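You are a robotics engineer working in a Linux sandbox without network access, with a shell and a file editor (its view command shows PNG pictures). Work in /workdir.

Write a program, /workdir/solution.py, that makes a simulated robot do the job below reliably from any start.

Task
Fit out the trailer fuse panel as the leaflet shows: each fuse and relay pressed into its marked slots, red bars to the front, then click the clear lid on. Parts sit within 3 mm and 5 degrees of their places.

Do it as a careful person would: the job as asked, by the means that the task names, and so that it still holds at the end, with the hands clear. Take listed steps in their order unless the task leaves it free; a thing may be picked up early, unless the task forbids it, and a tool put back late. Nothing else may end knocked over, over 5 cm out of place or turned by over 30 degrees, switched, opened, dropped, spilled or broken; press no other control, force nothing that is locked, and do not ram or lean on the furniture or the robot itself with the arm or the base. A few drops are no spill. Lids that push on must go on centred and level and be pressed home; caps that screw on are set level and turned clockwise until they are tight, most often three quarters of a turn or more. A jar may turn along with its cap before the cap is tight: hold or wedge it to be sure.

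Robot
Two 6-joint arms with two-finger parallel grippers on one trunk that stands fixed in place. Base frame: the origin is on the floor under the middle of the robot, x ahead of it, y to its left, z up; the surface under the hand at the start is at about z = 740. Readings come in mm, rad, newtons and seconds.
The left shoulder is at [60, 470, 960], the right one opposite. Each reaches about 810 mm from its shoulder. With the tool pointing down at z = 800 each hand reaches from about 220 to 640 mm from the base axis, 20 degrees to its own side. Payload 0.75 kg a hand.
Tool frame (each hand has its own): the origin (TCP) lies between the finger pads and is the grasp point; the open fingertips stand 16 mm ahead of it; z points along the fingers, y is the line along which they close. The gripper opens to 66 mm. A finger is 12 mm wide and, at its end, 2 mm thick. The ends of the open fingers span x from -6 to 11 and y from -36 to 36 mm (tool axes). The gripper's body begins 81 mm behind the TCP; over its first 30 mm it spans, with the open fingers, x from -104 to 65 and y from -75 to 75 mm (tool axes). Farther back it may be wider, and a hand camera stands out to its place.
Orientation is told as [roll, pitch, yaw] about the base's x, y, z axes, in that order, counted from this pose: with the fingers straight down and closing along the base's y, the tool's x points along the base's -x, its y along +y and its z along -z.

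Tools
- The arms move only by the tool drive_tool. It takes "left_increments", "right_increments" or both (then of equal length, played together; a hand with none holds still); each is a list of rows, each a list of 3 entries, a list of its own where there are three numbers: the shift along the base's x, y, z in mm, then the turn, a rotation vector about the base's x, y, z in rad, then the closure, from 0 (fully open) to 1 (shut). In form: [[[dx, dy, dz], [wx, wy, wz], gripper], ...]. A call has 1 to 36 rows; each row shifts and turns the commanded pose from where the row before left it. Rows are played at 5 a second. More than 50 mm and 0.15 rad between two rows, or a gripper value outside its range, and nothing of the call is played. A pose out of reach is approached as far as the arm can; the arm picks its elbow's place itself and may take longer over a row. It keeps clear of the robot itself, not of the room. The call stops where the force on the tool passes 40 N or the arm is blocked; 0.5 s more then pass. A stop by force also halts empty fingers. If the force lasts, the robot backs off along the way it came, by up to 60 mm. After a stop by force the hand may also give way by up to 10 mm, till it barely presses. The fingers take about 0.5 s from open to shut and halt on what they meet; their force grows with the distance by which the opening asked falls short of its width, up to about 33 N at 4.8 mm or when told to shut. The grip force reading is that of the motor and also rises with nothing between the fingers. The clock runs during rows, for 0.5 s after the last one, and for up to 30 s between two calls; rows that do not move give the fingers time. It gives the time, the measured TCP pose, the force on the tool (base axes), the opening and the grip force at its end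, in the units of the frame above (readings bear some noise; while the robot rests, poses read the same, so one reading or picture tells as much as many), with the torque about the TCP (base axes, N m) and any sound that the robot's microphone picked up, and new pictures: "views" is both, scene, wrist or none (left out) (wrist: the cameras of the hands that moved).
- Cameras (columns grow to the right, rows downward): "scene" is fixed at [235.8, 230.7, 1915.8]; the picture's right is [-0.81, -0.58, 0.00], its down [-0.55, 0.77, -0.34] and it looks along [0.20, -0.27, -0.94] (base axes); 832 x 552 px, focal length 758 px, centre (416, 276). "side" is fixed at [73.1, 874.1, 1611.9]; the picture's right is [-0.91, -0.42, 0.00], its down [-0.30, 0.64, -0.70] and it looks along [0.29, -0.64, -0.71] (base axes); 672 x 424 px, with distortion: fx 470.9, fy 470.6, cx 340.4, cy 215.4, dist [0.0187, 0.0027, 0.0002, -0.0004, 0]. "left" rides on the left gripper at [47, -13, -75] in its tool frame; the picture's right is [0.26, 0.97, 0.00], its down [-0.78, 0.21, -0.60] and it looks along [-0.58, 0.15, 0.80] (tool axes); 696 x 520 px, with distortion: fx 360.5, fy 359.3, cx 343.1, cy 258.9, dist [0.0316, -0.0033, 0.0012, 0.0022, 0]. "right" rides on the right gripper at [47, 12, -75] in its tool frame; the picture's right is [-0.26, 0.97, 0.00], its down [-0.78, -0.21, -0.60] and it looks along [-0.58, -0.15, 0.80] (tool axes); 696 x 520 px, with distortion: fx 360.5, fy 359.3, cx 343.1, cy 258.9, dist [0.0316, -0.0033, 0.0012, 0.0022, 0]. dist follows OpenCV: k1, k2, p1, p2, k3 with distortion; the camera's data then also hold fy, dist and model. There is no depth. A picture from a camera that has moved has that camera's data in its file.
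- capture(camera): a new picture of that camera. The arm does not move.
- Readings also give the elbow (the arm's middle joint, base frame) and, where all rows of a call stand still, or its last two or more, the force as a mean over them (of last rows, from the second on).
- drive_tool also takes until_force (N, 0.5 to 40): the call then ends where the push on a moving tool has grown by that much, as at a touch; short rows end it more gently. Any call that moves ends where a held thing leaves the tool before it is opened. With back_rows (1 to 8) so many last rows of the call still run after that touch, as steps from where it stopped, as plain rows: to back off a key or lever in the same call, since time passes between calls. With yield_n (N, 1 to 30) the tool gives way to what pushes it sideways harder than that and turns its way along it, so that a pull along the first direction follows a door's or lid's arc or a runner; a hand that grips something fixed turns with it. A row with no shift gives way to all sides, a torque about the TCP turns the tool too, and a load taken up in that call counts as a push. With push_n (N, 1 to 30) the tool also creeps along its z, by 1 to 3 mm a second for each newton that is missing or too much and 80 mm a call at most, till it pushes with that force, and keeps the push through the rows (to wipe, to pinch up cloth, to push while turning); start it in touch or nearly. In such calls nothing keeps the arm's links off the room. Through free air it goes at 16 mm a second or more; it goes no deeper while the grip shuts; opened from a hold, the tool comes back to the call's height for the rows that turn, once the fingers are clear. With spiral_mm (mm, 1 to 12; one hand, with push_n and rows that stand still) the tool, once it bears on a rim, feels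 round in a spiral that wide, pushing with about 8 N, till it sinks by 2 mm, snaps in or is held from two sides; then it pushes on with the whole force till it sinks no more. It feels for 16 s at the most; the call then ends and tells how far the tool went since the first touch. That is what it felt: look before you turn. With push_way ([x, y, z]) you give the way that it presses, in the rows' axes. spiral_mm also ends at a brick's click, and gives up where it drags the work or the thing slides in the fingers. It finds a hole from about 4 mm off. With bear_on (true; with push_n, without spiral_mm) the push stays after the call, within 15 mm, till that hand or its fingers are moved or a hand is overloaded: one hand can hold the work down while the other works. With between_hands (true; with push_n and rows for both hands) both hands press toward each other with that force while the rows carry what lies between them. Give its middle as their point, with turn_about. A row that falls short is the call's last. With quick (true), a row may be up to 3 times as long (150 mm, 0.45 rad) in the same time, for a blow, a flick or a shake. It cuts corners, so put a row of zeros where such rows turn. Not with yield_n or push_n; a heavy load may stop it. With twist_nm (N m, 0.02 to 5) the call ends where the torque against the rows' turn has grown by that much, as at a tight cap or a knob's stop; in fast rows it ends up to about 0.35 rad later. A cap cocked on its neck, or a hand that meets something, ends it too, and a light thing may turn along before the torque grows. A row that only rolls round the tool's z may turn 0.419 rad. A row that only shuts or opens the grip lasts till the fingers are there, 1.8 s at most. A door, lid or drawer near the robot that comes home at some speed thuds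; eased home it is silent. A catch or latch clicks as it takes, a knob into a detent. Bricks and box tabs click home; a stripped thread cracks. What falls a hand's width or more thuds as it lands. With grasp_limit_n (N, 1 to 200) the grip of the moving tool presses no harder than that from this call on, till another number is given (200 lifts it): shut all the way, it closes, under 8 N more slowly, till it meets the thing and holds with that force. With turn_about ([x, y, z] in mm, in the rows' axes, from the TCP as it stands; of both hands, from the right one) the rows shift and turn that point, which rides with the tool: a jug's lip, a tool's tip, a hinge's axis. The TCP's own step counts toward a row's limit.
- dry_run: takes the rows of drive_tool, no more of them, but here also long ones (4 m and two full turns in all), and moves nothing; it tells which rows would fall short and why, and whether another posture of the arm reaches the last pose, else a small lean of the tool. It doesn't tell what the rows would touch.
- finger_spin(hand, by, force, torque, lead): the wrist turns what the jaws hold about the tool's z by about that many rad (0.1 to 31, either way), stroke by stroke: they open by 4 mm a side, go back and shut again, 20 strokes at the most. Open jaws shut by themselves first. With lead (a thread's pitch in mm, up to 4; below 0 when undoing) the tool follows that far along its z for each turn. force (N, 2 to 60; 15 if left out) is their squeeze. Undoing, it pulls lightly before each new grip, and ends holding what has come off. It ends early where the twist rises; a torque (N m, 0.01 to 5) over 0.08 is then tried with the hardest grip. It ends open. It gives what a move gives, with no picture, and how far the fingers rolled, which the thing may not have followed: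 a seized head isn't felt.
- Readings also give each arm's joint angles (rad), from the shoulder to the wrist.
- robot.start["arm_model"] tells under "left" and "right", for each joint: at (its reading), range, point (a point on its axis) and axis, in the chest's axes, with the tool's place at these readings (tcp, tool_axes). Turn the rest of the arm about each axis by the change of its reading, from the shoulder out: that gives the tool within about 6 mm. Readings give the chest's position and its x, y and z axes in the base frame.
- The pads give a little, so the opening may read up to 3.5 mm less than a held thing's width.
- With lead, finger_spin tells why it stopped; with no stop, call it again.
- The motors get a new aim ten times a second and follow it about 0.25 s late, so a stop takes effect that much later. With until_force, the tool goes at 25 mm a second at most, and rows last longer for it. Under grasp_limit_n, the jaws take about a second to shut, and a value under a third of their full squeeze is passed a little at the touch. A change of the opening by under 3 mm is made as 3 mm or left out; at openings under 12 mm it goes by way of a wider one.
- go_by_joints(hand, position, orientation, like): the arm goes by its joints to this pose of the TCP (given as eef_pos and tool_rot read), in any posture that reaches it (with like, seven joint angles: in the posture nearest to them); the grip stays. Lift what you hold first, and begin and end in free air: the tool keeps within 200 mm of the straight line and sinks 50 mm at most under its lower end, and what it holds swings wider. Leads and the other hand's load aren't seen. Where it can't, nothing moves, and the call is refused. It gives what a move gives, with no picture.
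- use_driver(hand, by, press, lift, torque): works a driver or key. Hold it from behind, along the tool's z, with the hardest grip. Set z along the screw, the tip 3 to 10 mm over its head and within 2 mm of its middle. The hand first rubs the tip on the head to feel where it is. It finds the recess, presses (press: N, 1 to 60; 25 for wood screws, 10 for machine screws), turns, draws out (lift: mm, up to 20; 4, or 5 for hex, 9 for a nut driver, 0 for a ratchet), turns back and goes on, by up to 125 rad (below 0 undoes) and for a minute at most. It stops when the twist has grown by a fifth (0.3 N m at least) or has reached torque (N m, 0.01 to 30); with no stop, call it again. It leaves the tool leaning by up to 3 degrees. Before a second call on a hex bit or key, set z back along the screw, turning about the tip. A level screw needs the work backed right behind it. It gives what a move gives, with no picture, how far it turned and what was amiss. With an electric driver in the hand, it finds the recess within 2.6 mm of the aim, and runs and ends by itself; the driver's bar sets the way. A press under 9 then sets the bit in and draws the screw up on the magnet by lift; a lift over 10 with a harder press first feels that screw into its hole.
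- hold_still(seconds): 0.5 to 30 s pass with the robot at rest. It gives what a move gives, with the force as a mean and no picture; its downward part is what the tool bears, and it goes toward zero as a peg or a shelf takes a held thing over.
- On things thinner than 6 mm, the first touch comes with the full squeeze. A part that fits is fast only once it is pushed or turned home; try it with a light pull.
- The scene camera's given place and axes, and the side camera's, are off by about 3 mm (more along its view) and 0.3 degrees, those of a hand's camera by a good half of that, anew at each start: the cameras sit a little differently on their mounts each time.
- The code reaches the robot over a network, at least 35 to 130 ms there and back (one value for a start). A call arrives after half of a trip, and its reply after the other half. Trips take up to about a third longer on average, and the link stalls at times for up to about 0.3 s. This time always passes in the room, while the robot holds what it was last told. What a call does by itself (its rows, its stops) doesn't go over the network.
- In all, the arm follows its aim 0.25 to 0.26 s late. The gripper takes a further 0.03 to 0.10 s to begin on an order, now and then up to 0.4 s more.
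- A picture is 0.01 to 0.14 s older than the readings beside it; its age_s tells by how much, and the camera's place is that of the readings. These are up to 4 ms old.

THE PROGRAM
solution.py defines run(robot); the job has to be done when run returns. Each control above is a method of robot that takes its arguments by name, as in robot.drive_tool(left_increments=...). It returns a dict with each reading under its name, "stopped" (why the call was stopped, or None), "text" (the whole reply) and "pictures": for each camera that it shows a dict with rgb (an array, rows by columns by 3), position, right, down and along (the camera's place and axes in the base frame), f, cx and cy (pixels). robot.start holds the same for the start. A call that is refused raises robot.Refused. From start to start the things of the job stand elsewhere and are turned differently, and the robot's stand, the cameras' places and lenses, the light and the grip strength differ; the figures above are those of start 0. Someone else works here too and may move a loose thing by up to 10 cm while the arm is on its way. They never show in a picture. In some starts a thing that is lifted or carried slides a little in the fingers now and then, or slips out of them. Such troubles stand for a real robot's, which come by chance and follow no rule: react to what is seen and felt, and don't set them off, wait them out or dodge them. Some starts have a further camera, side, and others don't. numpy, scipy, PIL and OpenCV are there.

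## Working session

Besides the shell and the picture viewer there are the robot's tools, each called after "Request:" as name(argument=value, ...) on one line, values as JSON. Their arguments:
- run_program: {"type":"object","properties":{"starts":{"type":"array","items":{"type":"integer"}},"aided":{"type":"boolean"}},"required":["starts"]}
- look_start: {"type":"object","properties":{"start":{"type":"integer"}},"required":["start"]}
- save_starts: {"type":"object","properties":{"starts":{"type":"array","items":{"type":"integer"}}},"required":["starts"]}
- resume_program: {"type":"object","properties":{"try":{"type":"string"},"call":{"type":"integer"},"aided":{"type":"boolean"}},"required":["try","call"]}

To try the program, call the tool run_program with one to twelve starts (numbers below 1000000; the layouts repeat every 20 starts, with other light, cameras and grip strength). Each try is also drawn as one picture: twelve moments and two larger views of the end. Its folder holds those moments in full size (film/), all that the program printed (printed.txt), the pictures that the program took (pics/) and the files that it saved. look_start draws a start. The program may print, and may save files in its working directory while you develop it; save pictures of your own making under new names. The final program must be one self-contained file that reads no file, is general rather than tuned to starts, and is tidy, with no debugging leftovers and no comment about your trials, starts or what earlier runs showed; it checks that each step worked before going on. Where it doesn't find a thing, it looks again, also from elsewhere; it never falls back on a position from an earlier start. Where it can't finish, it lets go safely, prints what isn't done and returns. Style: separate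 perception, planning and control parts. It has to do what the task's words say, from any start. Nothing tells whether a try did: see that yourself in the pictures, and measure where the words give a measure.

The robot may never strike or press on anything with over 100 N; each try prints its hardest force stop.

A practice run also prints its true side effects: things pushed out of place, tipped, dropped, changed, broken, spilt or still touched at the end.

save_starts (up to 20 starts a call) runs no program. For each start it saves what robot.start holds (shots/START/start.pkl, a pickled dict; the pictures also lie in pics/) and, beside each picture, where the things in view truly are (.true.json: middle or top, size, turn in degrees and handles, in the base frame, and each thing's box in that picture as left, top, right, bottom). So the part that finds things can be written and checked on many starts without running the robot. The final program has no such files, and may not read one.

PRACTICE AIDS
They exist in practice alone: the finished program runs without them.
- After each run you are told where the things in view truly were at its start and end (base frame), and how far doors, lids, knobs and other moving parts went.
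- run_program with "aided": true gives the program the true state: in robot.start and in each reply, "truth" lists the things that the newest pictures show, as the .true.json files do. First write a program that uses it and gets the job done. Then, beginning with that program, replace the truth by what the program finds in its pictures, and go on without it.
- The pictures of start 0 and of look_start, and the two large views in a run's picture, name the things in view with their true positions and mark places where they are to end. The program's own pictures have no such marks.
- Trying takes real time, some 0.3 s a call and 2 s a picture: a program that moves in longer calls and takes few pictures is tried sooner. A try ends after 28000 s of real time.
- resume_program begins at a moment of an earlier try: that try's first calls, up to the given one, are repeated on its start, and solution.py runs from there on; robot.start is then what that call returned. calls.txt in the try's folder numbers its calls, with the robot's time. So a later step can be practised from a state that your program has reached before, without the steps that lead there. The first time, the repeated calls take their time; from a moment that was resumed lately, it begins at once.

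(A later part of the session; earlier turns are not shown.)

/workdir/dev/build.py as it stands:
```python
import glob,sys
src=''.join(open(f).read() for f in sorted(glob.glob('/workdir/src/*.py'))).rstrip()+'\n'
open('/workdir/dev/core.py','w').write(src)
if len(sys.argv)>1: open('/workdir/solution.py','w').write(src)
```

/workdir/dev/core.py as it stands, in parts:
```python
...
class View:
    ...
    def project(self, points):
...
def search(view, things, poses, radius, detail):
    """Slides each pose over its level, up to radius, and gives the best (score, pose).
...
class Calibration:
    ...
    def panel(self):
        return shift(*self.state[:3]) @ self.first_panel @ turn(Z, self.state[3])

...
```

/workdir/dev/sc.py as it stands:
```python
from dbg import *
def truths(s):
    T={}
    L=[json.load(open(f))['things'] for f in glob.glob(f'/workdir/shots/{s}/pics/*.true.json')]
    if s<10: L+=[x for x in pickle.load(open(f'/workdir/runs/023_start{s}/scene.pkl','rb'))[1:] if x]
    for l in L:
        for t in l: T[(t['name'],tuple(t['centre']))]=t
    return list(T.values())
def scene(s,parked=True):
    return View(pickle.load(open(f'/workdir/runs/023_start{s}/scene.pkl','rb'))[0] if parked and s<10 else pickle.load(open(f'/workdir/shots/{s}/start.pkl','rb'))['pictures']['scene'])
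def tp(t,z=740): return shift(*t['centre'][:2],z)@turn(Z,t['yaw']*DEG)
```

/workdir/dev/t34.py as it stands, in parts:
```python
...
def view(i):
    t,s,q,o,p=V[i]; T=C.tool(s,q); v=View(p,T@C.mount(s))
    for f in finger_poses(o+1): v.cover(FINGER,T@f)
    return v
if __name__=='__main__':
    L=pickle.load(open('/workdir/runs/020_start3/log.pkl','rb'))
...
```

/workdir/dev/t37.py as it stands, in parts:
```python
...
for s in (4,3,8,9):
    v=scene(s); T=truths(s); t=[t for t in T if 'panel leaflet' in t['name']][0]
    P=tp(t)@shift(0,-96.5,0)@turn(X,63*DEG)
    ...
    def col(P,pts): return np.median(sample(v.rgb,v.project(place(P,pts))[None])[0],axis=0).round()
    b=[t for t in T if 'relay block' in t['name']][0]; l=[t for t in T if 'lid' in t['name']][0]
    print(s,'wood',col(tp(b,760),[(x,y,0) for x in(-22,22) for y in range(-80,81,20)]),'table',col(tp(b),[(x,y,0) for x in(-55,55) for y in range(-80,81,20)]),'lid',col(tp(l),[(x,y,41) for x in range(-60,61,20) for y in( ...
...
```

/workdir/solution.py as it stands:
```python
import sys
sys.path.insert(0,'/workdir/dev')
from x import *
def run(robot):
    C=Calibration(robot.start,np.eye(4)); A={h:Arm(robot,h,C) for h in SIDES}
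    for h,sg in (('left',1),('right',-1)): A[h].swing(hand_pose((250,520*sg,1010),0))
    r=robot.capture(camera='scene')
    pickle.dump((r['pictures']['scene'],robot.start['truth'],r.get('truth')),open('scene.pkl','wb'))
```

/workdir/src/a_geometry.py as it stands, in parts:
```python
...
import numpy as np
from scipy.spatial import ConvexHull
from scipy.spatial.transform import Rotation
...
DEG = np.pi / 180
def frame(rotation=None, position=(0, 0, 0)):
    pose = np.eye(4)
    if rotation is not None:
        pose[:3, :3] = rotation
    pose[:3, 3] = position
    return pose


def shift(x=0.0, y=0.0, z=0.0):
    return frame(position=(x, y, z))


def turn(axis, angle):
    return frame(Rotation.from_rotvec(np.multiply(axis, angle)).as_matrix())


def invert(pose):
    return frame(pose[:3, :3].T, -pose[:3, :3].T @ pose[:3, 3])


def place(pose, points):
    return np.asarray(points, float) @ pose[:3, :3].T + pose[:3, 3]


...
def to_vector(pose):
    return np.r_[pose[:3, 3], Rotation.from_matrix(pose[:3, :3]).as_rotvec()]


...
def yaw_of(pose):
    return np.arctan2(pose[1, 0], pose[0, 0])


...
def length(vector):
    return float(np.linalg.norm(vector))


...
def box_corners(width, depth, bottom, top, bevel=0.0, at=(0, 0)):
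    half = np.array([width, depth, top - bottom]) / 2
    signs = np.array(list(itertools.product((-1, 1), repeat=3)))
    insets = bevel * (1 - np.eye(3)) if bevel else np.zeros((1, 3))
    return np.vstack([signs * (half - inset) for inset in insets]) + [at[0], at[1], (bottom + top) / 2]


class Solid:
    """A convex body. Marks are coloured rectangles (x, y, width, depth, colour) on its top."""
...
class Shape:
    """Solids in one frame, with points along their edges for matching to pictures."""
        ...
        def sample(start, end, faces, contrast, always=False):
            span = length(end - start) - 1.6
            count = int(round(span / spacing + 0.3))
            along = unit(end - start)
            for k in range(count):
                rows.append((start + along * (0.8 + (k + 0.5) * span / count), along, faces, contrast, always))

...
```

View /workdir/view/a.png

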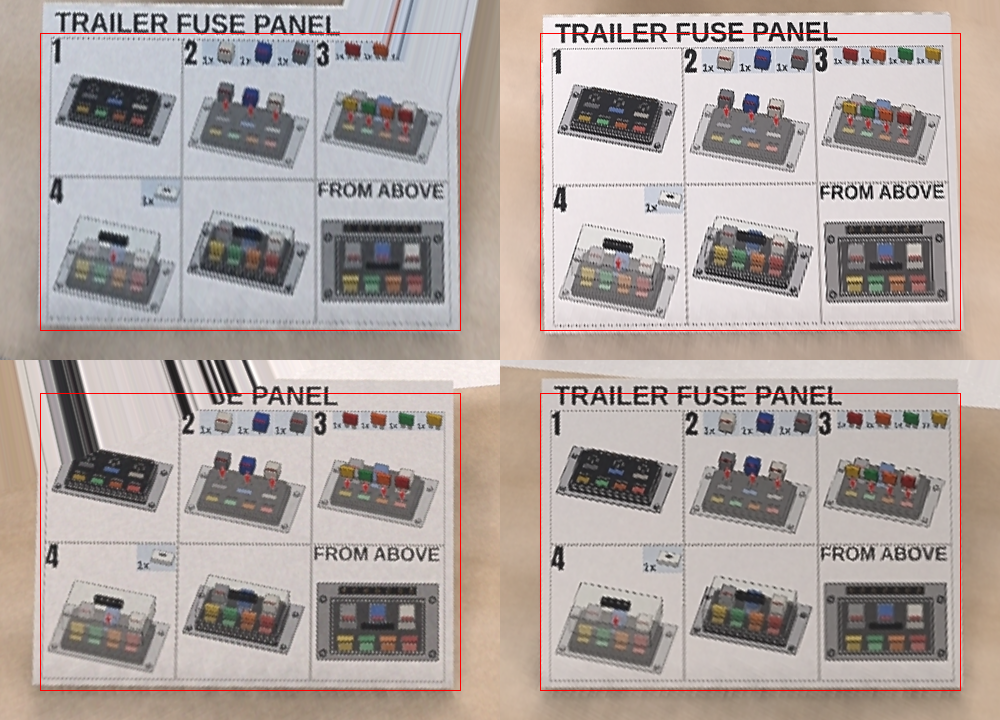

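```bash
cd /workdir; cat > src/b_things.py <<'E'
# ======================================================================================================================
# The things of the job
# ======================================================================================================================
# Their frames have x to the right, y to the back and z up. The origin is the middle of the face that a thing sits on;
# the panel's is the middle of its top.
TABLE_HEIGHT, PANEL_HEIGHT, BLOCK_HEIGHT = 740.0, 30.0, 20.0
TABLE, WOOD, STEEL, BRASS, SMOKE = (180, 158, 136), (138, 103, 76), (150, 152, 160), (190, 155, 80), (120, 113, 103)
BLACK, DARK, WHITE, BAR_RED = (15, 15, 15), (58, 57, 58), (215, 210, 200), (205, 55, 55)

# In the leaflet's order: each part's place along its row, and its colour.
RELAYS = {"TAIL": (52, (220, 215, 212)), "STOP": (0, (58, 85, 170)), "TURN": (-52, (135, 135, 143))}
FUSES = {"50": (57, (200, 55, 55)), "40": (19, (220, 115, 50)), "30": (-19, (64, 155, 88)), "20": (-57, (215, 180, 50))}
RELAY_ROW, FUSE_ROW = 24.0, -21.0
RELAY_BLADES = ((-8.8, 0, False), (8.8, 0, False), (0, -7.2, False), (0, 8.85, True))
FUSE_BLADES = (-6.6, 6.6)


@dataclass(frozen=True)
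class Kind:
    """How a sort of part is held and put in."""
    widths: dict  # between the pads, for each yaw of the hand in the part's frame
    hold: float  # height of the place to hold it by
    blades: float  # how far they reach below the origin
    travel: float  # from the first touch of the slots to home
    symmetry: int  # how many ways round it fits
    pockets: tuple = ()  # places along its wooden block


RELAY = Kind({0: 27.3, 90: 27.3, 180: 27.3, 270: 27.3}, 15.0, 11.0, 11.0, 1, (-64, 0, 64))
FUSE = Kind({0: 8.9, 90: 29.2, 180: 8.9, 270: 29.2}, 14.0, 12.7, 12.7, 2, (-69, -23, 23, 69))
LID = Kind({0: 11.5, 180: 11.5}, 54.0, 0.0, 10.0, 2)


@dataclass(eq=False)
class Thing:
    name: str
    shape: Shape
    hull: list  # plain boxes round it, to keep clear of
    pose: np.ndarray = None


@dataclass(eq=False)
class Part(Thing):
    kind: Kind = None
    seat: np.ndarray = None  # in the panel's frame
    pocket: np.ndarray = None  # in its block's frame, while it stands there
    fast: bool = False


def box(width, depth, bottom, top, colour=BLACK, marks=(), bevel=0.0, at=(0, 0), **options):
    return Solid(box_corners(width, depth, bottom, top, bevel, at), colour, marks, **options)


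def blade(x, y, across, width, reach):
    """A flat blade with a tapered end; across tells whether its width runs along x."""
    half_outline = ((width / 2, 0), (width / 2, 1.5 - reach), (width / 2 - 1.2, -reach))
    return Solid([(x + (side * w if across else t), y + (t if across else side * w), z)
                  for w, z in half_outline for side in (-1, 1) for t in (-0.4, 0.4)], BRASS)


def make_relay(name, x, colour):
    blades = [blade(*where, 6.3, RELAY.blades) for where in RELAY_BLADES]
    body = [box(28, 28, 0, 2.8, (40, 38, 38), bevel=0.5),
            box(27.3, 27.3, 3, 25.9, colour, [(0, -9.5, 22.1, 5.05, BAR_RED)], bevel=0.8)]
    hull = [box(28, 28, 0, 26), box(19, 20, -RELAY.blades, 0)]
    return Part(f"the {name} relay", Shape(blades + body, 1.5), hull, kind=RELAY, seat=shift(x, RELAY_ROW))


def make_fuse(name, x, colour):
    blades = [blade(dx, 0, True, 8, FUSE.blades) for dx in FUSE_BLADES]
    body = [box(28.1, 7.8, 0, 20, colour, bevel=0.8), box(29.2, 8.9, 18, 21.6, colour, bevel=0.4)]
    hull = [box(29.2, 8.9, 0, 21.6), box(21.2, 1, -FUSE.blades, 0)]
    return Part(f"the {name} A fuse", Shape(blades + body, 1.0), hull, kind=FUSE, seat=shift(x, FUSE_ROW))


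def make_lid():
    shape = Shape([box(162.3, 90, 0, 0.01, SMOKE, clear=True), box(168.4, 96.2, 0, 40.7, SMOKE, clear=True),
                   box(59.7, 11.5, 40.7, 59.2, DARK, bevel=1.05)], 3.0)
    return Part("the lid", shape, [box(168, 96, 0, 41), box(60, 12, 41, 60)], kind=LID, seat=shift(z=-LID.travel))


def make_parts():
    """In the order in which they go on."""
    return ([make_relay(name, *data) for name, data in RELAYS.items()]
            + [make_fuse(name, *data) for name, data in FUSES.items()] + [make_lid()])


def panel_shape():
    marks, slots = [], []
    for x, colour in RELAYS.values():
        marks.append((x, 1.7, 30, 11, colour))
        slots += [(x + dx, RELAY_ROW + dy, *((9.4, 3.9) if across else (3.9, 9.4))) for dx, dy, across in RELAY_BLADES]
    for x, colour in FUSES.values():
        marks.append((x, -35.35, 24, 12, colour))
        slots += [(x + dx, FUSE_ROW, 11.1, 3.9) for dx in FUSE_BLADES]
    for x, y, width, depth in slots:
        marks += [(x, y, width, depth, WHITE), (x, y, width - 2, depth - 2, BLACK)]
    return Shape([box(200, 130, -30, -27, STEEL, at=(0, 8), outlined=False), box(170, 98, -27, -10, DARK, outlined=False),
                  box(159, 87, -10, 0, DARK, marks, outlined=False)], 2.5)


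def ground(width, depth, colour):
    """A patch of what a thing stands on, to match it against."""
    return Shape([box(width, depth, -0.1, 0, colour)], 50)


PANEL = panel_shape()
PANEL_HULL = [box(200, 130, -30, -22, at=(0, 8)), box(170, 118, -27, -8, at=(0, 10)), box(159, 87, -10, 0)]
BLOCK = Shape([box(60, 190, 0, BLOCK_HEIGHT, WOOD)], 6)
SHEET = Shape([box(420, 315, -1, 0, WHITE, [(x, y, 105, 70, (105, 103, 103)) for x in (-135, 0, 135) for y in (-92, 48)])], 20)
SHEET_POSE = turn(X, 57 * DEG) @ shift(y=157.5)  # from the middle of its lower edge
LEAFLET_HULL = [Solid([(x, y, z) for x in (-215, 215) for y, z in ((-4, 0), (168, 270), (200, 270), (200, 0))])]


E
cat > src/f_scene.py <<'E'
# ======================================================================================================================
# Perception: what stands where
# ======================================================================================================================
class Trouble(Exception):
    """A step did not work."""


def yawed(pose, degrees):
    return [pose @ turn(Z, angle * DEG) for angle in degrees]


def hunt(view, things, poses, radius, count=1):
    """Searches widely, then closely. Gives the best few (score, pose) that lie apart, the best first."""
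    reach = np.arange(-(radius // 170), radius // 170 + 1) * 170
    rough = [search(view, things, [shift(dx, dy) @ pose for pose in poses], min(radius, 125), 0.22)
             for dx in reach for dy in reach if np.hypot(dx, dy) < radius + 60]
    found = []
    for _, pose in sorted(rough, key=lambda entry: -entry[0])[:2 + 3 * count]:
        for radius, turns in ((20, range(-9, 10, 3)), (5, (-2, -1, 0, 1, 2))):
            score, pose = search(view, things, yawed(pose, turns), radius, 0.5)
        found.append((score, pose))
    apart = []
    for score, pose in sorted(found, key=lambda entry: -entry[0]):
        if all(length((pose - other)[:2, 3]) > 55 for _, other in apart):
            apart.append((score, pose))
    return apart[:count]


def on_table(thing_shape, width, depth):
    return [(ground(width + 36, depth + 36, TABLE), np.eye(4)), (thing_shape, np.eye(4))]


def find_panel(view):
    facing_robot = shift(450, 0, TABLE_HEIGHT + PANEL_HEIGHT) @ turn(Z, -90 * DEG)
    things = [(ground(230, 160, TABLE), shift(0, 8, -PANEL_HEIGHT)), (PANEL, np.eye(4))]
    score, pose = hunt(view, things, yawed(facing_robot, range(-45, 46, 15)), 340)[0]
    if score < 0.5:
        raise Trouble("the panel is not in view")
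    return pose


def find_leaflet(view, panel):
    """Its pose; if it isn't seen, it is taken to stand close behind the panel."""
    behind = panel @ shift(0, 130, -PANEL_HEIGHT)
    score, pose = hunt(view, [(ground(450, 40, TABLE), np.eye(4)), (SHEET, SHEET_POSE)], yawed(behind, range(-24, 25, 8)), 200)[0]
    return pose if score > 0.4 else behind


def find_lid(view, lid, panel):
    score, pose = hunt(view, on_table(lid.shape, 168, 96), yawed(panel @ shift(z=-PANEL_HEIGHT), range(-90, 90, 15)), 340)[0]
    return pose if score > 0.5 else None


def colour_at(view, pose, points):
    return np.log(np.median(sample(view.rgb, view.project(place(pose, points))[None])[0], axis=0) + 10)


def sort_out(view, block, parts):
    """Tells which of the parts stands in which pocket of a block. Gives how badly that fits, and their poses in its frame."""
    kind, top = parts[0].kind, parts[0].hull[0].corners.max(axis=0)
    wood = colour_at(view, block, [(x, y, BLOCK_HEIGHT) for x in (-23, 23) for y in range(-80, 81, 10)])
    face = np.array([(x, y, 1) for x in np.linspace(-0.8, 0.8, 9) for y in (-0.4, 0, 0.4)]) * top
    costs, poses = np.zeros((len(parts), len(parts))), {}
    for (i, part), (j, y) in itertools.product(enumerate(parts), enumerate(kind.pockets)):
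        pocket = block @ shift(0, y, BLOCK_HEIGHT)
        turns = range(0, 360, 90) if kind is RELAY else (0,)
        score, pose = search(view, [(ground(50, 42, WOOD), np.eye(4)), (part.shape, np.eye(4))], yawed(pocket, turns), 3, 1)
        error = colour_at(view, pose, face) - wood - np.log((part.shape.solids[-1].colour + 10) / (np.array(WOOD) + 10))
        costs[i, j] = length(error - 0.5 * error.mean()) + 1 - score
        poses[i, j] = shift(0, y, BLOCK_HEIGHT) @ frame((invert(block) @ pose)[:3, :3])
    chosen = list(zip(*linear_sum_assignment(costs)))
    return np.mean([costs[pair] for pair in chosen]), [poses[pair] for pair in chosen]


def find_blocks(view, panel, groups):
    """Per group of parts: its block's pose, and the parts' poses in that frame."""
    blocks = hunt(view, on_table(BLOCK, 60, 190), yawed(panel @ shift(z=-PANEL_HEIGHT), range(-90, 90, 12)), 400, 4)
    sortings = [[sort_out(view, pose, parts) for _, pose in blocks] for parts in groups]
    costs = np.array([[cost - score for (cost, _), (score, _) in zip(row, blocks)] for row in sortings])
    chosen = list(zip(*linear_sum_assignment(costs)))
    if DEBUG: print([round(s, 2) for s, _ in blocks], [[round(float(c), 2) for c, _ in row] for row in sortings])
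    if len(chosen) < len(groups) or max(costs[pair] for pair in chosen) > 0.6:
        raise Trouble("the blocks with the parts are not in view")
    return [(blocks[j][1], sortings[i][j][1]) for i, j in chosen]


DEBUG = True
E
sed -i 's/^from scipy.spatial import ConvexHull/from scipy.optimize import linear_sum_assignment\nfrom scipy.spatial import ConvexHull/' src/a_geometry.py; python3 dev/build.py
cat > dev/t38.py <<'E'
from sc import *
from multiprocessing import Pool
import io,contextlib
cv2.setNumThreads(1)
def one(arg):
  s,parked=arg; f=io.StringIO()
  with contextlib.redirect_stdout(f):
    v=scene(s,parked); T=truths(s); t0=time.time(); parts=make_parts()
    def err(P,name,off=np.eye(4)):
        L=[t for t in T if name in t['name']]
        if not L or P is None: return '?'
        t=min(L,key=lambda t:length((tp(t)@off-P)[:2,3])); e=to_vector(invert(tp(t)@off)@P); return '(%.0f %.0f %.0f)'%(e[0],e[1],e[5]/DEG)
    try:
        P=find_panel(v); L=find_leaflet(v,P); lid=find_lid(v,parts[-1],P); B=find_blocks(v,P,[parts[:3],parts[3:7]])
        print(s,'panel %.0f %.0f %.0f'%(*P[:2,3],yaw_of(P)/DEG),'leaf',err(L,'panel leaflet',shift(0,-96.5)),'lid',err(lid,'lid'),'blocks',err(B[0][0],'relay block'),err(B[1][0],'fuse block'),[(int(p[1,3]),round(yaw_of(p)/DEG)) for p in B[0][1]],[int(p[1,3]) for p in B[1][1]],'%.0fs'%(time.time()-t0))
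    except Trouble as e: print(s,e)
  return f.getvalue().replace('\n',' ')
if __name__=='__main__':
    with Pool(2) as p:
        for r in p.imap(one,[(s,True) for s in range(20)]): print(r)
E
cd dev; OMP_NUM_THREADS=1 python3 t38.py
```

```text
[0.62, 0.52, 0.48, 0.46] [[1.52, 1.71, 1.66, 1.68], [0.41, 1.61, 1.62, 1.63]] 0 the blocks with the parts are not in view 
[0.56, 0.49, 0.45, 0.44] [[1.55, 1.72, 1.69, 1.66], [0.33, 1.63, 1.59, 1.6]] 1 the blocks with the parts are not in view 
[0.61, 0.52, 0.52, 0.44] [[1.39, 1.7, 1.7, 1.68], [0.44, 1.65, 1.64, 1.62]] 2 the blocks with the parts are not in view 
[0.64, 0.61, 0.53, 0.48] [[1.47, 1.69, 1.66, 1.76], [0.39, 1.65, 1.64, 1.63]] 3 the blocks with the parts are not in view 
[0.66, 0.61, 0.54, 0.49] [[1.37, 1.71, 1.7, 1.73], [0.48, 1.64, 1.63, 1.64]] 4 the blocks with the parts are not in view 
[0.66, 0.53, 0.5, 0.49] [[1.41, 1.77, 1.72, 1.71], [0.45, 1.64, 1.63, 1.63]] 5 the blocks with the parts are not in view 
[0.65, 0.52, 0.52, 0.5] [[1.37, 1.6, 1.72, 1.67], [0.48, 1.64, 1.65, 1.64]] 6 the blocks with the parts are not in view 
[0.59, 0.55, 0.52, 0.48] [[1.62, 1.66, 1.57, 1.73], [0.54, 1.55, 1.48, 1.47]] 7 the blocks with the parts are not in view 
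[0.62, 0.56, 0.53, 0.51] [[1.42, 1.65, 1.58, 1.68], [0.43, 1.57, 1.6, 1.61]] 8 the blocks with the parts are not in view 
[0.59, 0.55, 0.51, 0.47] [[1.69, 1.67, 1.71, 1.69], [0.46, 1.61, 1.57, 1.63]] 9 the blocks with the parts are not in view 
[0.66, 0.53, 0.44, 0.29] [[1.46, 1.76, 1.75, 0.97], [0.85, 1.62, 1.66, 1.56]] 10 the blocks with the parts are not in view 
[0.61, 0.58, 0.45, 0.33] [[1.63, 1.72, 1.51, 1.17], [1.54, 1.61, 1.45, 1.57]] 11 the blocks with the parts are not in view 
[0.55, 0.55, 0.48, 0.38] [[1.66, 1.67, 1.7, 2.21], [1.6, 1.61, 1.58, 1.71]] 12 the blocks with the parts are not in view 
[0.57, 0.56, 0.42, 0.39] [[1.54, 1.68, 1.59, 1.65], [0.37, 1.61, 1.66, 1.62]] 13 the blocks with the parts are not in view 
[0.57, 0.53, 0.52, 0.51] [[1.71, 1.68, 1.72, 1.72], [1.62, 1.67, 1.6, 1.63]] 14 the blocks with the parts are not in view 
[0.58, 0.49, 0.4, 0.33] [[1.65, 1.69, 1.73, 1.29], [1.6, 1.61, 1.67, 0.96]] 15 the blocks with the parts are not in view 
[0.67, 0.61, 0.5, 0.45] [[1.4, 1.61, 1.72, 1.65], [0.93, 1.68, 1.66, 1.65]] 16 the blocks with the parts are not in view 
17 the panel is not in view 
[0.6, 0.58, 0.55, 0.53] [[1.45, 1.71, 1.65, 1.63], [0.29, 1.62, 1.55, 1.58]] 18 the blocks with the parts are not in view 
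[0.66, 0.59, 0.54, 0.52] [[1.62, 1.67, 1.55, 1.67], [1.56, 1.59, 0.43, 1.6]] 19 the blocks with the parts are not in view 
```

```bash
cd /workdir; ls; ls src dev; wc -l src/*; cat src/a_geometry.py src/b_things.py
```

```text
dev
pics
runs
shots
solution.py
src
start0
view
dev:
M005.npy
__pycache__
build.py
cal.pkl
cam.py
core.py
dbg.py
exp.py
exp022.py
kin.py
m.py
mont.py
o5.pkl
panels.pkl
sc.py
shapefit.py
t1.py
t10.py
t11.py
t12.py
t13.py
t14.py
t15.py
t16.py
t17.py
t18.py
t19.py
t2.py
t20.py
t21.py
t22.py
t23.py
t24.py
t25.py
t26.py
t27.py
t28.py
t29.py
t3.py
t30.py
t31.py
t32.py
t33.py
t34.py
t35.py
t36.py
t37.py
t38.py
t4.py
t5.py
t6.py
t7.py
t8.py
t9.py
trk.py
x.py

src:
a_geometry.py
b_things.py
c_vision.py
d_kinematics.py
e_calibration.py
f_scene.py
g_arm.py
  156 src/a_geometry.py
  114 src/b_things.py
  216 src/c_vision.py
   75 src/d_kinematics.py
   66 src/e_calibration.py
   87 src/f_scene.py
   93 src/g_arm.py
  807 total
"""Fits the relays, the fuses and the lid to the trailer fuse panel.

Lengths are in mm and angles in rad. A pose is a 4 x 4 matrix, in the base frame unless its name says otherwise.
"""
import itertools
from dataclasses import dataclass, field

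import cv2
import numpy as np
from scipy.optimize import linear_sum_assignment
from scipy.spatial import ConvexHull
from scipy.spatial.transform import Rotation

# ======================================================================================================================
# Geometry
# ======================================================================================================================
X, Y, Z = np.eye(3)
DEG = np.pi / 180


def frame(rotation=None, position=(0, 0, 0)):
    pose = np.eye(4)
    if rotation is not None:
        pose[:3, :3] = rotation
    pose[:3, 3] = position
    return pose


def shift(x=0.0, y=0.0, z=0.0):
    return frame(position=(x, y, z))


def turn(axis, angle):
    return frame(Rotation.from_rotvec(np.multiply(axis, angle)).as_matrix())


def invert(pose):
    return frame(pose[:3, :3].T, -pose[:3, :3].T @ pose[:3, 3])


def place(pose, points):
    return np.asarray(points, float) @ pose[:3, :3].T + pose[:3, 3]


def from_vector(vector):
    return frame(Rotation.from_rotvec(vector[3:]).as_matrix(), vector[:3])


def to_vector(pose):
    return np.r_[pose[:3, 3], Rotation.from_matrix(pose[:3, :3]).as_rotvec()]


def difference(goal, start):
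    """Shift and turn, in base axes, that lead from start to goal."""
    return np.r_[goal[:3, 3] - start[:3, 3], Rotation.from_matrix(goal[:3, :3] @ start[:3, :3].T).as_rotvec()]


def advance(pose, step):
    return frame(Rotation.from_rotvec(step[3:]).as_matrix() @ pose[:3, :3], pose[:3, 3] + step[:3])


def raised(pose, height):
    return shift(z=height) @ pose


def yaw_of(pose):
    return np.arctan2(pose[1, 0], pose[0, 0])


def tilt_of(pose):
    return np.arccos(np.clip(pose[2, 2], -1, 1))


def length(vector):
    return float(np.linalg.norm(vector))


def unit(vectors):
    return vectors / np.maximum(np.linalg.norm(vectors, axis=-1, keepdims=True), 1e-9)


def box_corners(width, depth, bottom, top, bevel=0.0, at=(0, 0)):
    half = np.array([width, depth, top - bottom]) / 2
    signs = np.array(list(itertools.product((-1, 1), repeat=3)))
    insets = bevel * (1 - np.eye(3)) if bevel else np.zeros((1, 3))
    return np.vstack([signs * (half - inset) for inset in insets]) + [at[0], at[1], (bottom + top) / 2]


class Solid:
    """A convex body. Marks are coloured rectangles (x, y, width, depth, colour) on its top."""

    def __init__(self, corners, colour=(0, 0, 0), marks=(), outlined=True, clear=False):
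        self.corners = np.asarray(corners, float)
        self.colour = np.array(colour, float)
        self.outlined, self.clear = outlined, clear
        top = self.corners[:, 2].max()
        loop = np.array([(-1, -1), (1, -1), (1, 1), (-1, 1)]) / 2
        self.marks = [(np.c_[loop * (w, d) + (x, y), np.full(4, top)], np.array(c, float)) for x, y, w, d, c in marks]
        planes = ConvexHull(self.corners).equations
        self.planes = planes[np.unique(planes.round(3) + 0.0, axis=0, return_index=True)[1]]
        self.on_plane = np.abs(self.corners @ self.planes[:, :3].T + self.planes[:, 3]).T < 1e-3

    def edges(self):
        """Ends, and normals of the two faces, of each edge."""
        for i, j in itertools.combinations(range(len(self.planes)), 2):
            ends = self.corners[self.on_plane[i] & self.on_plane[j]]
            if len(ends) == 2:
                yield ends[0], ends[1], self.planes[i, :3], self.planes[j, :3]

    def distance(self, points):
        """Distance of points from the body, negative inside; an underestimate off its edges."""
        return (points @ self.planes[:, :3].T + self.planes[:, 3]).max(axis=-1)

    def hides(self, points, eye):
        """Whether the body lies between each point and the eye."""
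        height = points @ self.planes[:, :3].T + self.planes[:, 3] + 0.05
        slope = (eye - points) @ self.planes[:, :3].T
        crossing = -height / np.where(np.abs(slope) < 1e-9, 1e-9, slope)
        enter = np.where(slope < 0, crossing, 0).max(axis=1)
        leave = np.where(slope >= 0, crossing, 1).min(axis=1)
        return (np.maximum(enter, 0) < leave) & (not self.clear)


class Shape:
    """Solids in one frame, with points along their edges for matching to pictures."""

    def __init__(self, solids, spacing=2.0):
        self.solids = solids
        rows = []

        def sample(start, end, faces, contrast, always=False):
            span = length(end - start) - 1.6
            count = int(round(span / spacing + 0.3))
            along = unit(end - start)
            for k in range(count):
                rows.append((start + along * (0.8 + (k + 0.5) * span / count), along, faces, contrast, always))

        for solid in solids:
            if solid.outlined:
                for start, end, *faces in solid.edges():
                    sample(start, end, faces, np.zeros(3), solid.clear and min(face[2] for face in faces) < -0.99)
            for index, (loop, colour) in enumerate(solid.marks):
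                around = [c for other, c in solid.marks[:index] if (other[0] <= loop[0]).all() and (other[2] >= loop[2]).all()]
                for k in range(4):
                    sample(loop[k - 1], loop[k], (Z, Z), unit(colour - (around[-1] if around else solid.colour)))
        self.points, self.along, self.faces, self.contrast, self.always = (np.array(column) for column in zip(*rows))

    def visible(self, eye):
        """The points that show well: on an outline, round a top face, or round the foot of a clear body."""
        facing = np.einsum("nij,nj->ni", self.faces, unit(eye - self.points)) > 0
        seen = (facing[:, 0] != facing[:, 1]) | (facing & (self.faces[..., 2] > 0.99)).any(axis=1) | self.always
        for solid in self.solids:
            seen &= ~solid.hides(self.points, eye)
        return seen


# ======================================================================================================================
# The things of the job
# ======================================================================================================================
# Their frames have x to the right, y to the back and z up. The origin is the middle of the face that a thing sits on;
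# the panel's is the middle of its top.
TABLE_HEIGHT, PANEL_HEIGHT, BLOCK_HEIGHT = 740.0, 30.0, 20.0
TABLE, WOOD, STEEL, BRASS, SMOKE = (180, 158, 136), (138, 103, 76), (150, 152, 160), (190, 155, 80), (120, 113, 103)
BLACK, DARK, WHITE, BAR_RED = (15, 15, 15), (58, 57, 58), (215, 210, 200), (205, 55, 55)

# In the leaflet's order: each part's place along its row, and its colour.
RELAYS = {"TAIL": (52, (220, 215, 212)), "STOP": (0, (58, 85, 170)), "TURN": (-52, (135, 135, 143))}
FUSES = {"50": (57, (200, 55, 55)), "40": (19, (220, 115, 50)), "30": (-19, (64, 155, 88)), "20": (-57, (215, 180, 50))}
RELAY_ROW, FUSE_ROW = 24.0, -21.0
RELAY_BLADES = ((-8.8, 0, False), (8.8, 0, False), (0, -7.2, False), (0, 8.85, True))
FUSE_BLADES = (-6.6, 6.6)


@dataclass(frozen=True)
class Kind:
    """How a sort of part is held and put in."""
    widths: dict  # between the pads, for each yaw of the hand in the part's frame
    hold: float  # height of the place to hold it by
    blades: float  # how far they reach below the origin
    travel: float  # from the first touch of the slots to home
    symmetry: int  # how many ways round it fits
    pockets: tuple = ()  # places along its wooden block


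RELAY = Kind({0: 27.3, 90: 27.3, 180: 27.3, 270: 27.3}, 15.0, 11.0, 11.0, 1, (-64, 0, 64))
FUSE = Kind({0: 8.9, 90: 29.2, 180: 8.9, 270: 29.2}, 14.0, 12.7, 12.7, 2, (-69, -23, 23, 69))
LID = Kind({0: 11.5, 180: 11.5}, 54.0, 0.0, 10.0, 2)


@dataclass(eq=False)
class Thing:
    name: str
    shape: Shape
    hull: list  # plain boxes round it, to keep clear of
    pose: np.ndarray = None


@dataclass(eq=False)
class Part(Thing):
    kind: Kind = None
    seat: np.ndarray = None  # in the panel's frame
    pocket: np.ndarray = None  # in its block's frame, while it stands there
    fast: bool = False


def box(width, depth, bottom, top, colour=BLACK, marks=(), bevel=0.0, at=(0, 0), **options):
    return Solid(box_corners(width, depth, bottom, top, bevel, at), colour, marks, **options)


def blade(x, y, across, width, reach):
    """A flat blade with a tapered end; across tells whether its width runs along x."""
    half_outline = ((width / 2, 0), (width / 2, 1.5 - reach), (width / 2 - 1.2, -reach))
    return Solid([(x + (side * w if across else t), y + (t if across else side * w), z)
                  for w, z in half_outline for side in (-1, 1) for t in (-0.4, 0.4)], BRASS)


def make_relay(name, x, colour):
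    blades = [blade(*where, 6.3, RELAY.blades) for where in RELAY_BLADES]
    body = [box(28, 28, 0, 2.8, (40, 38, 38), bevel=0.5),
            box(27.3, 27.3, 3, 25.9, colour, [(0, -9.5, 22.1, 5.05, BAR_RED)], bevel=0.8)]
    hull = [box(28, 28, 0, 26), box(19, 20, -RELAY.blades, 0)]
    return Part(f"the {name} relay", Shape(blades + body, 1.5), hull, kind=RELAY, seat=shift(x, RELAY_ROW))


def make_fuse(name, x, colour):
    blades = [blade(dx, 0, True, 8, FUSE.blades) for dx in FUSE_BLADES]
    body = [box(28.1, 7.8, 0, 20, colour, bevel=0.8), box(29.2, 8.9, 18, 21.6, colour, bevel=0.4)]
    hull = [box(29.2, 8.9, 0, 21.6), box(21.2, 1, -FUSE.blades, 0)]
    return Part(f"the {name} A fuse", Shape(blades + body, 1.0), hull, kind=FUSE, seat=shift(x, FUSE_ROW))


def make_lid():
    shape = Shape([box(162.3, 90, 0, 0.01, SMOKE, clear=True), box(168.4, 96.2, 0, 40.7, SMOKE, clear=True),
                   box(59.7, 11.5, 40.7, 59.2, DARK, bevel=1.05)], 3.0)
    return Part("the lid", shape, [box(168, 96, 0, 41), box(60, 12, 41, 60)], kind=LID, seat=shift(z=-LID.travel))


def make_parts():
    """In the order in which they go on."""
    return ([make_relay(name, *data) for name, data in RELAYS.items()]
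            + [make_fuse(name, *data) for name, data in FUSES.items()] + [make_lid()])


def panel_shape():
    marks, slots = [], []
    for x, colour in RELAYS.values():
        marks.append((x, 1.7, 30, 11, colour))
        slots += [(x + dx, RELAY_ROW + dy, *((9.4, 3.9) if across else (3.9, 9.4))) for dx, dy, across in RELAY_BLADES]
    for x, colour in FUSES.values():
        marks.append((x, -35.35, 24, 12, colour))
        slots += [(x + dx, FUSE_ROW, 11.1, 3.9) for dx in FUSE_BLADES]
    for x, y, width, depth in slots:
        marks += [(x, y, width, depth, WHITE), (x, y, width - 2, depth - 2, BLACK)]
    return Shape([box(200, 130, -30, -27, STEEL, at=(0, 8), outlined=False), box(170, 98, -27, -10, DARK, outlined=False),
                  box(159, 87, -10, 0, DARK, marks, outlined=False)], 2.5)


def ground(width, depth, colour):
    """A patch of what a thing stands on, to match it against."""
    return Shape([box(width, depth, -0.1, 0, colour)], 50)


PANEL = panel_shape()
PANEL_HULL = [box(200, 130, -30, -22, at=(0, 8)), box(170, 118, -27, -8, at=(0, 10)), box(159, 87, -10, 0)]
BLOCK = Shape([box(60, 190, 0, BLOCK_HEIGHT, WOOD)], 6)
SHEET = Shape([box(420, 315, -1, 0, WHITE, [(x, y, 105, 70, (105, 103, 103)) for x in (-135, 0, 135) for y in (-92, 48)])], 20)
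SHEET_POSE = turn(X, 57 * DEG) @ shift(y=157.5)  # from the middle of its lower edge
LEAFLET_HULL = [Solid([(x, y, z) for x in (-215, 215) for y, z in ((-4, 0), (168, 270), (200, 270), (200, 0))])]
```

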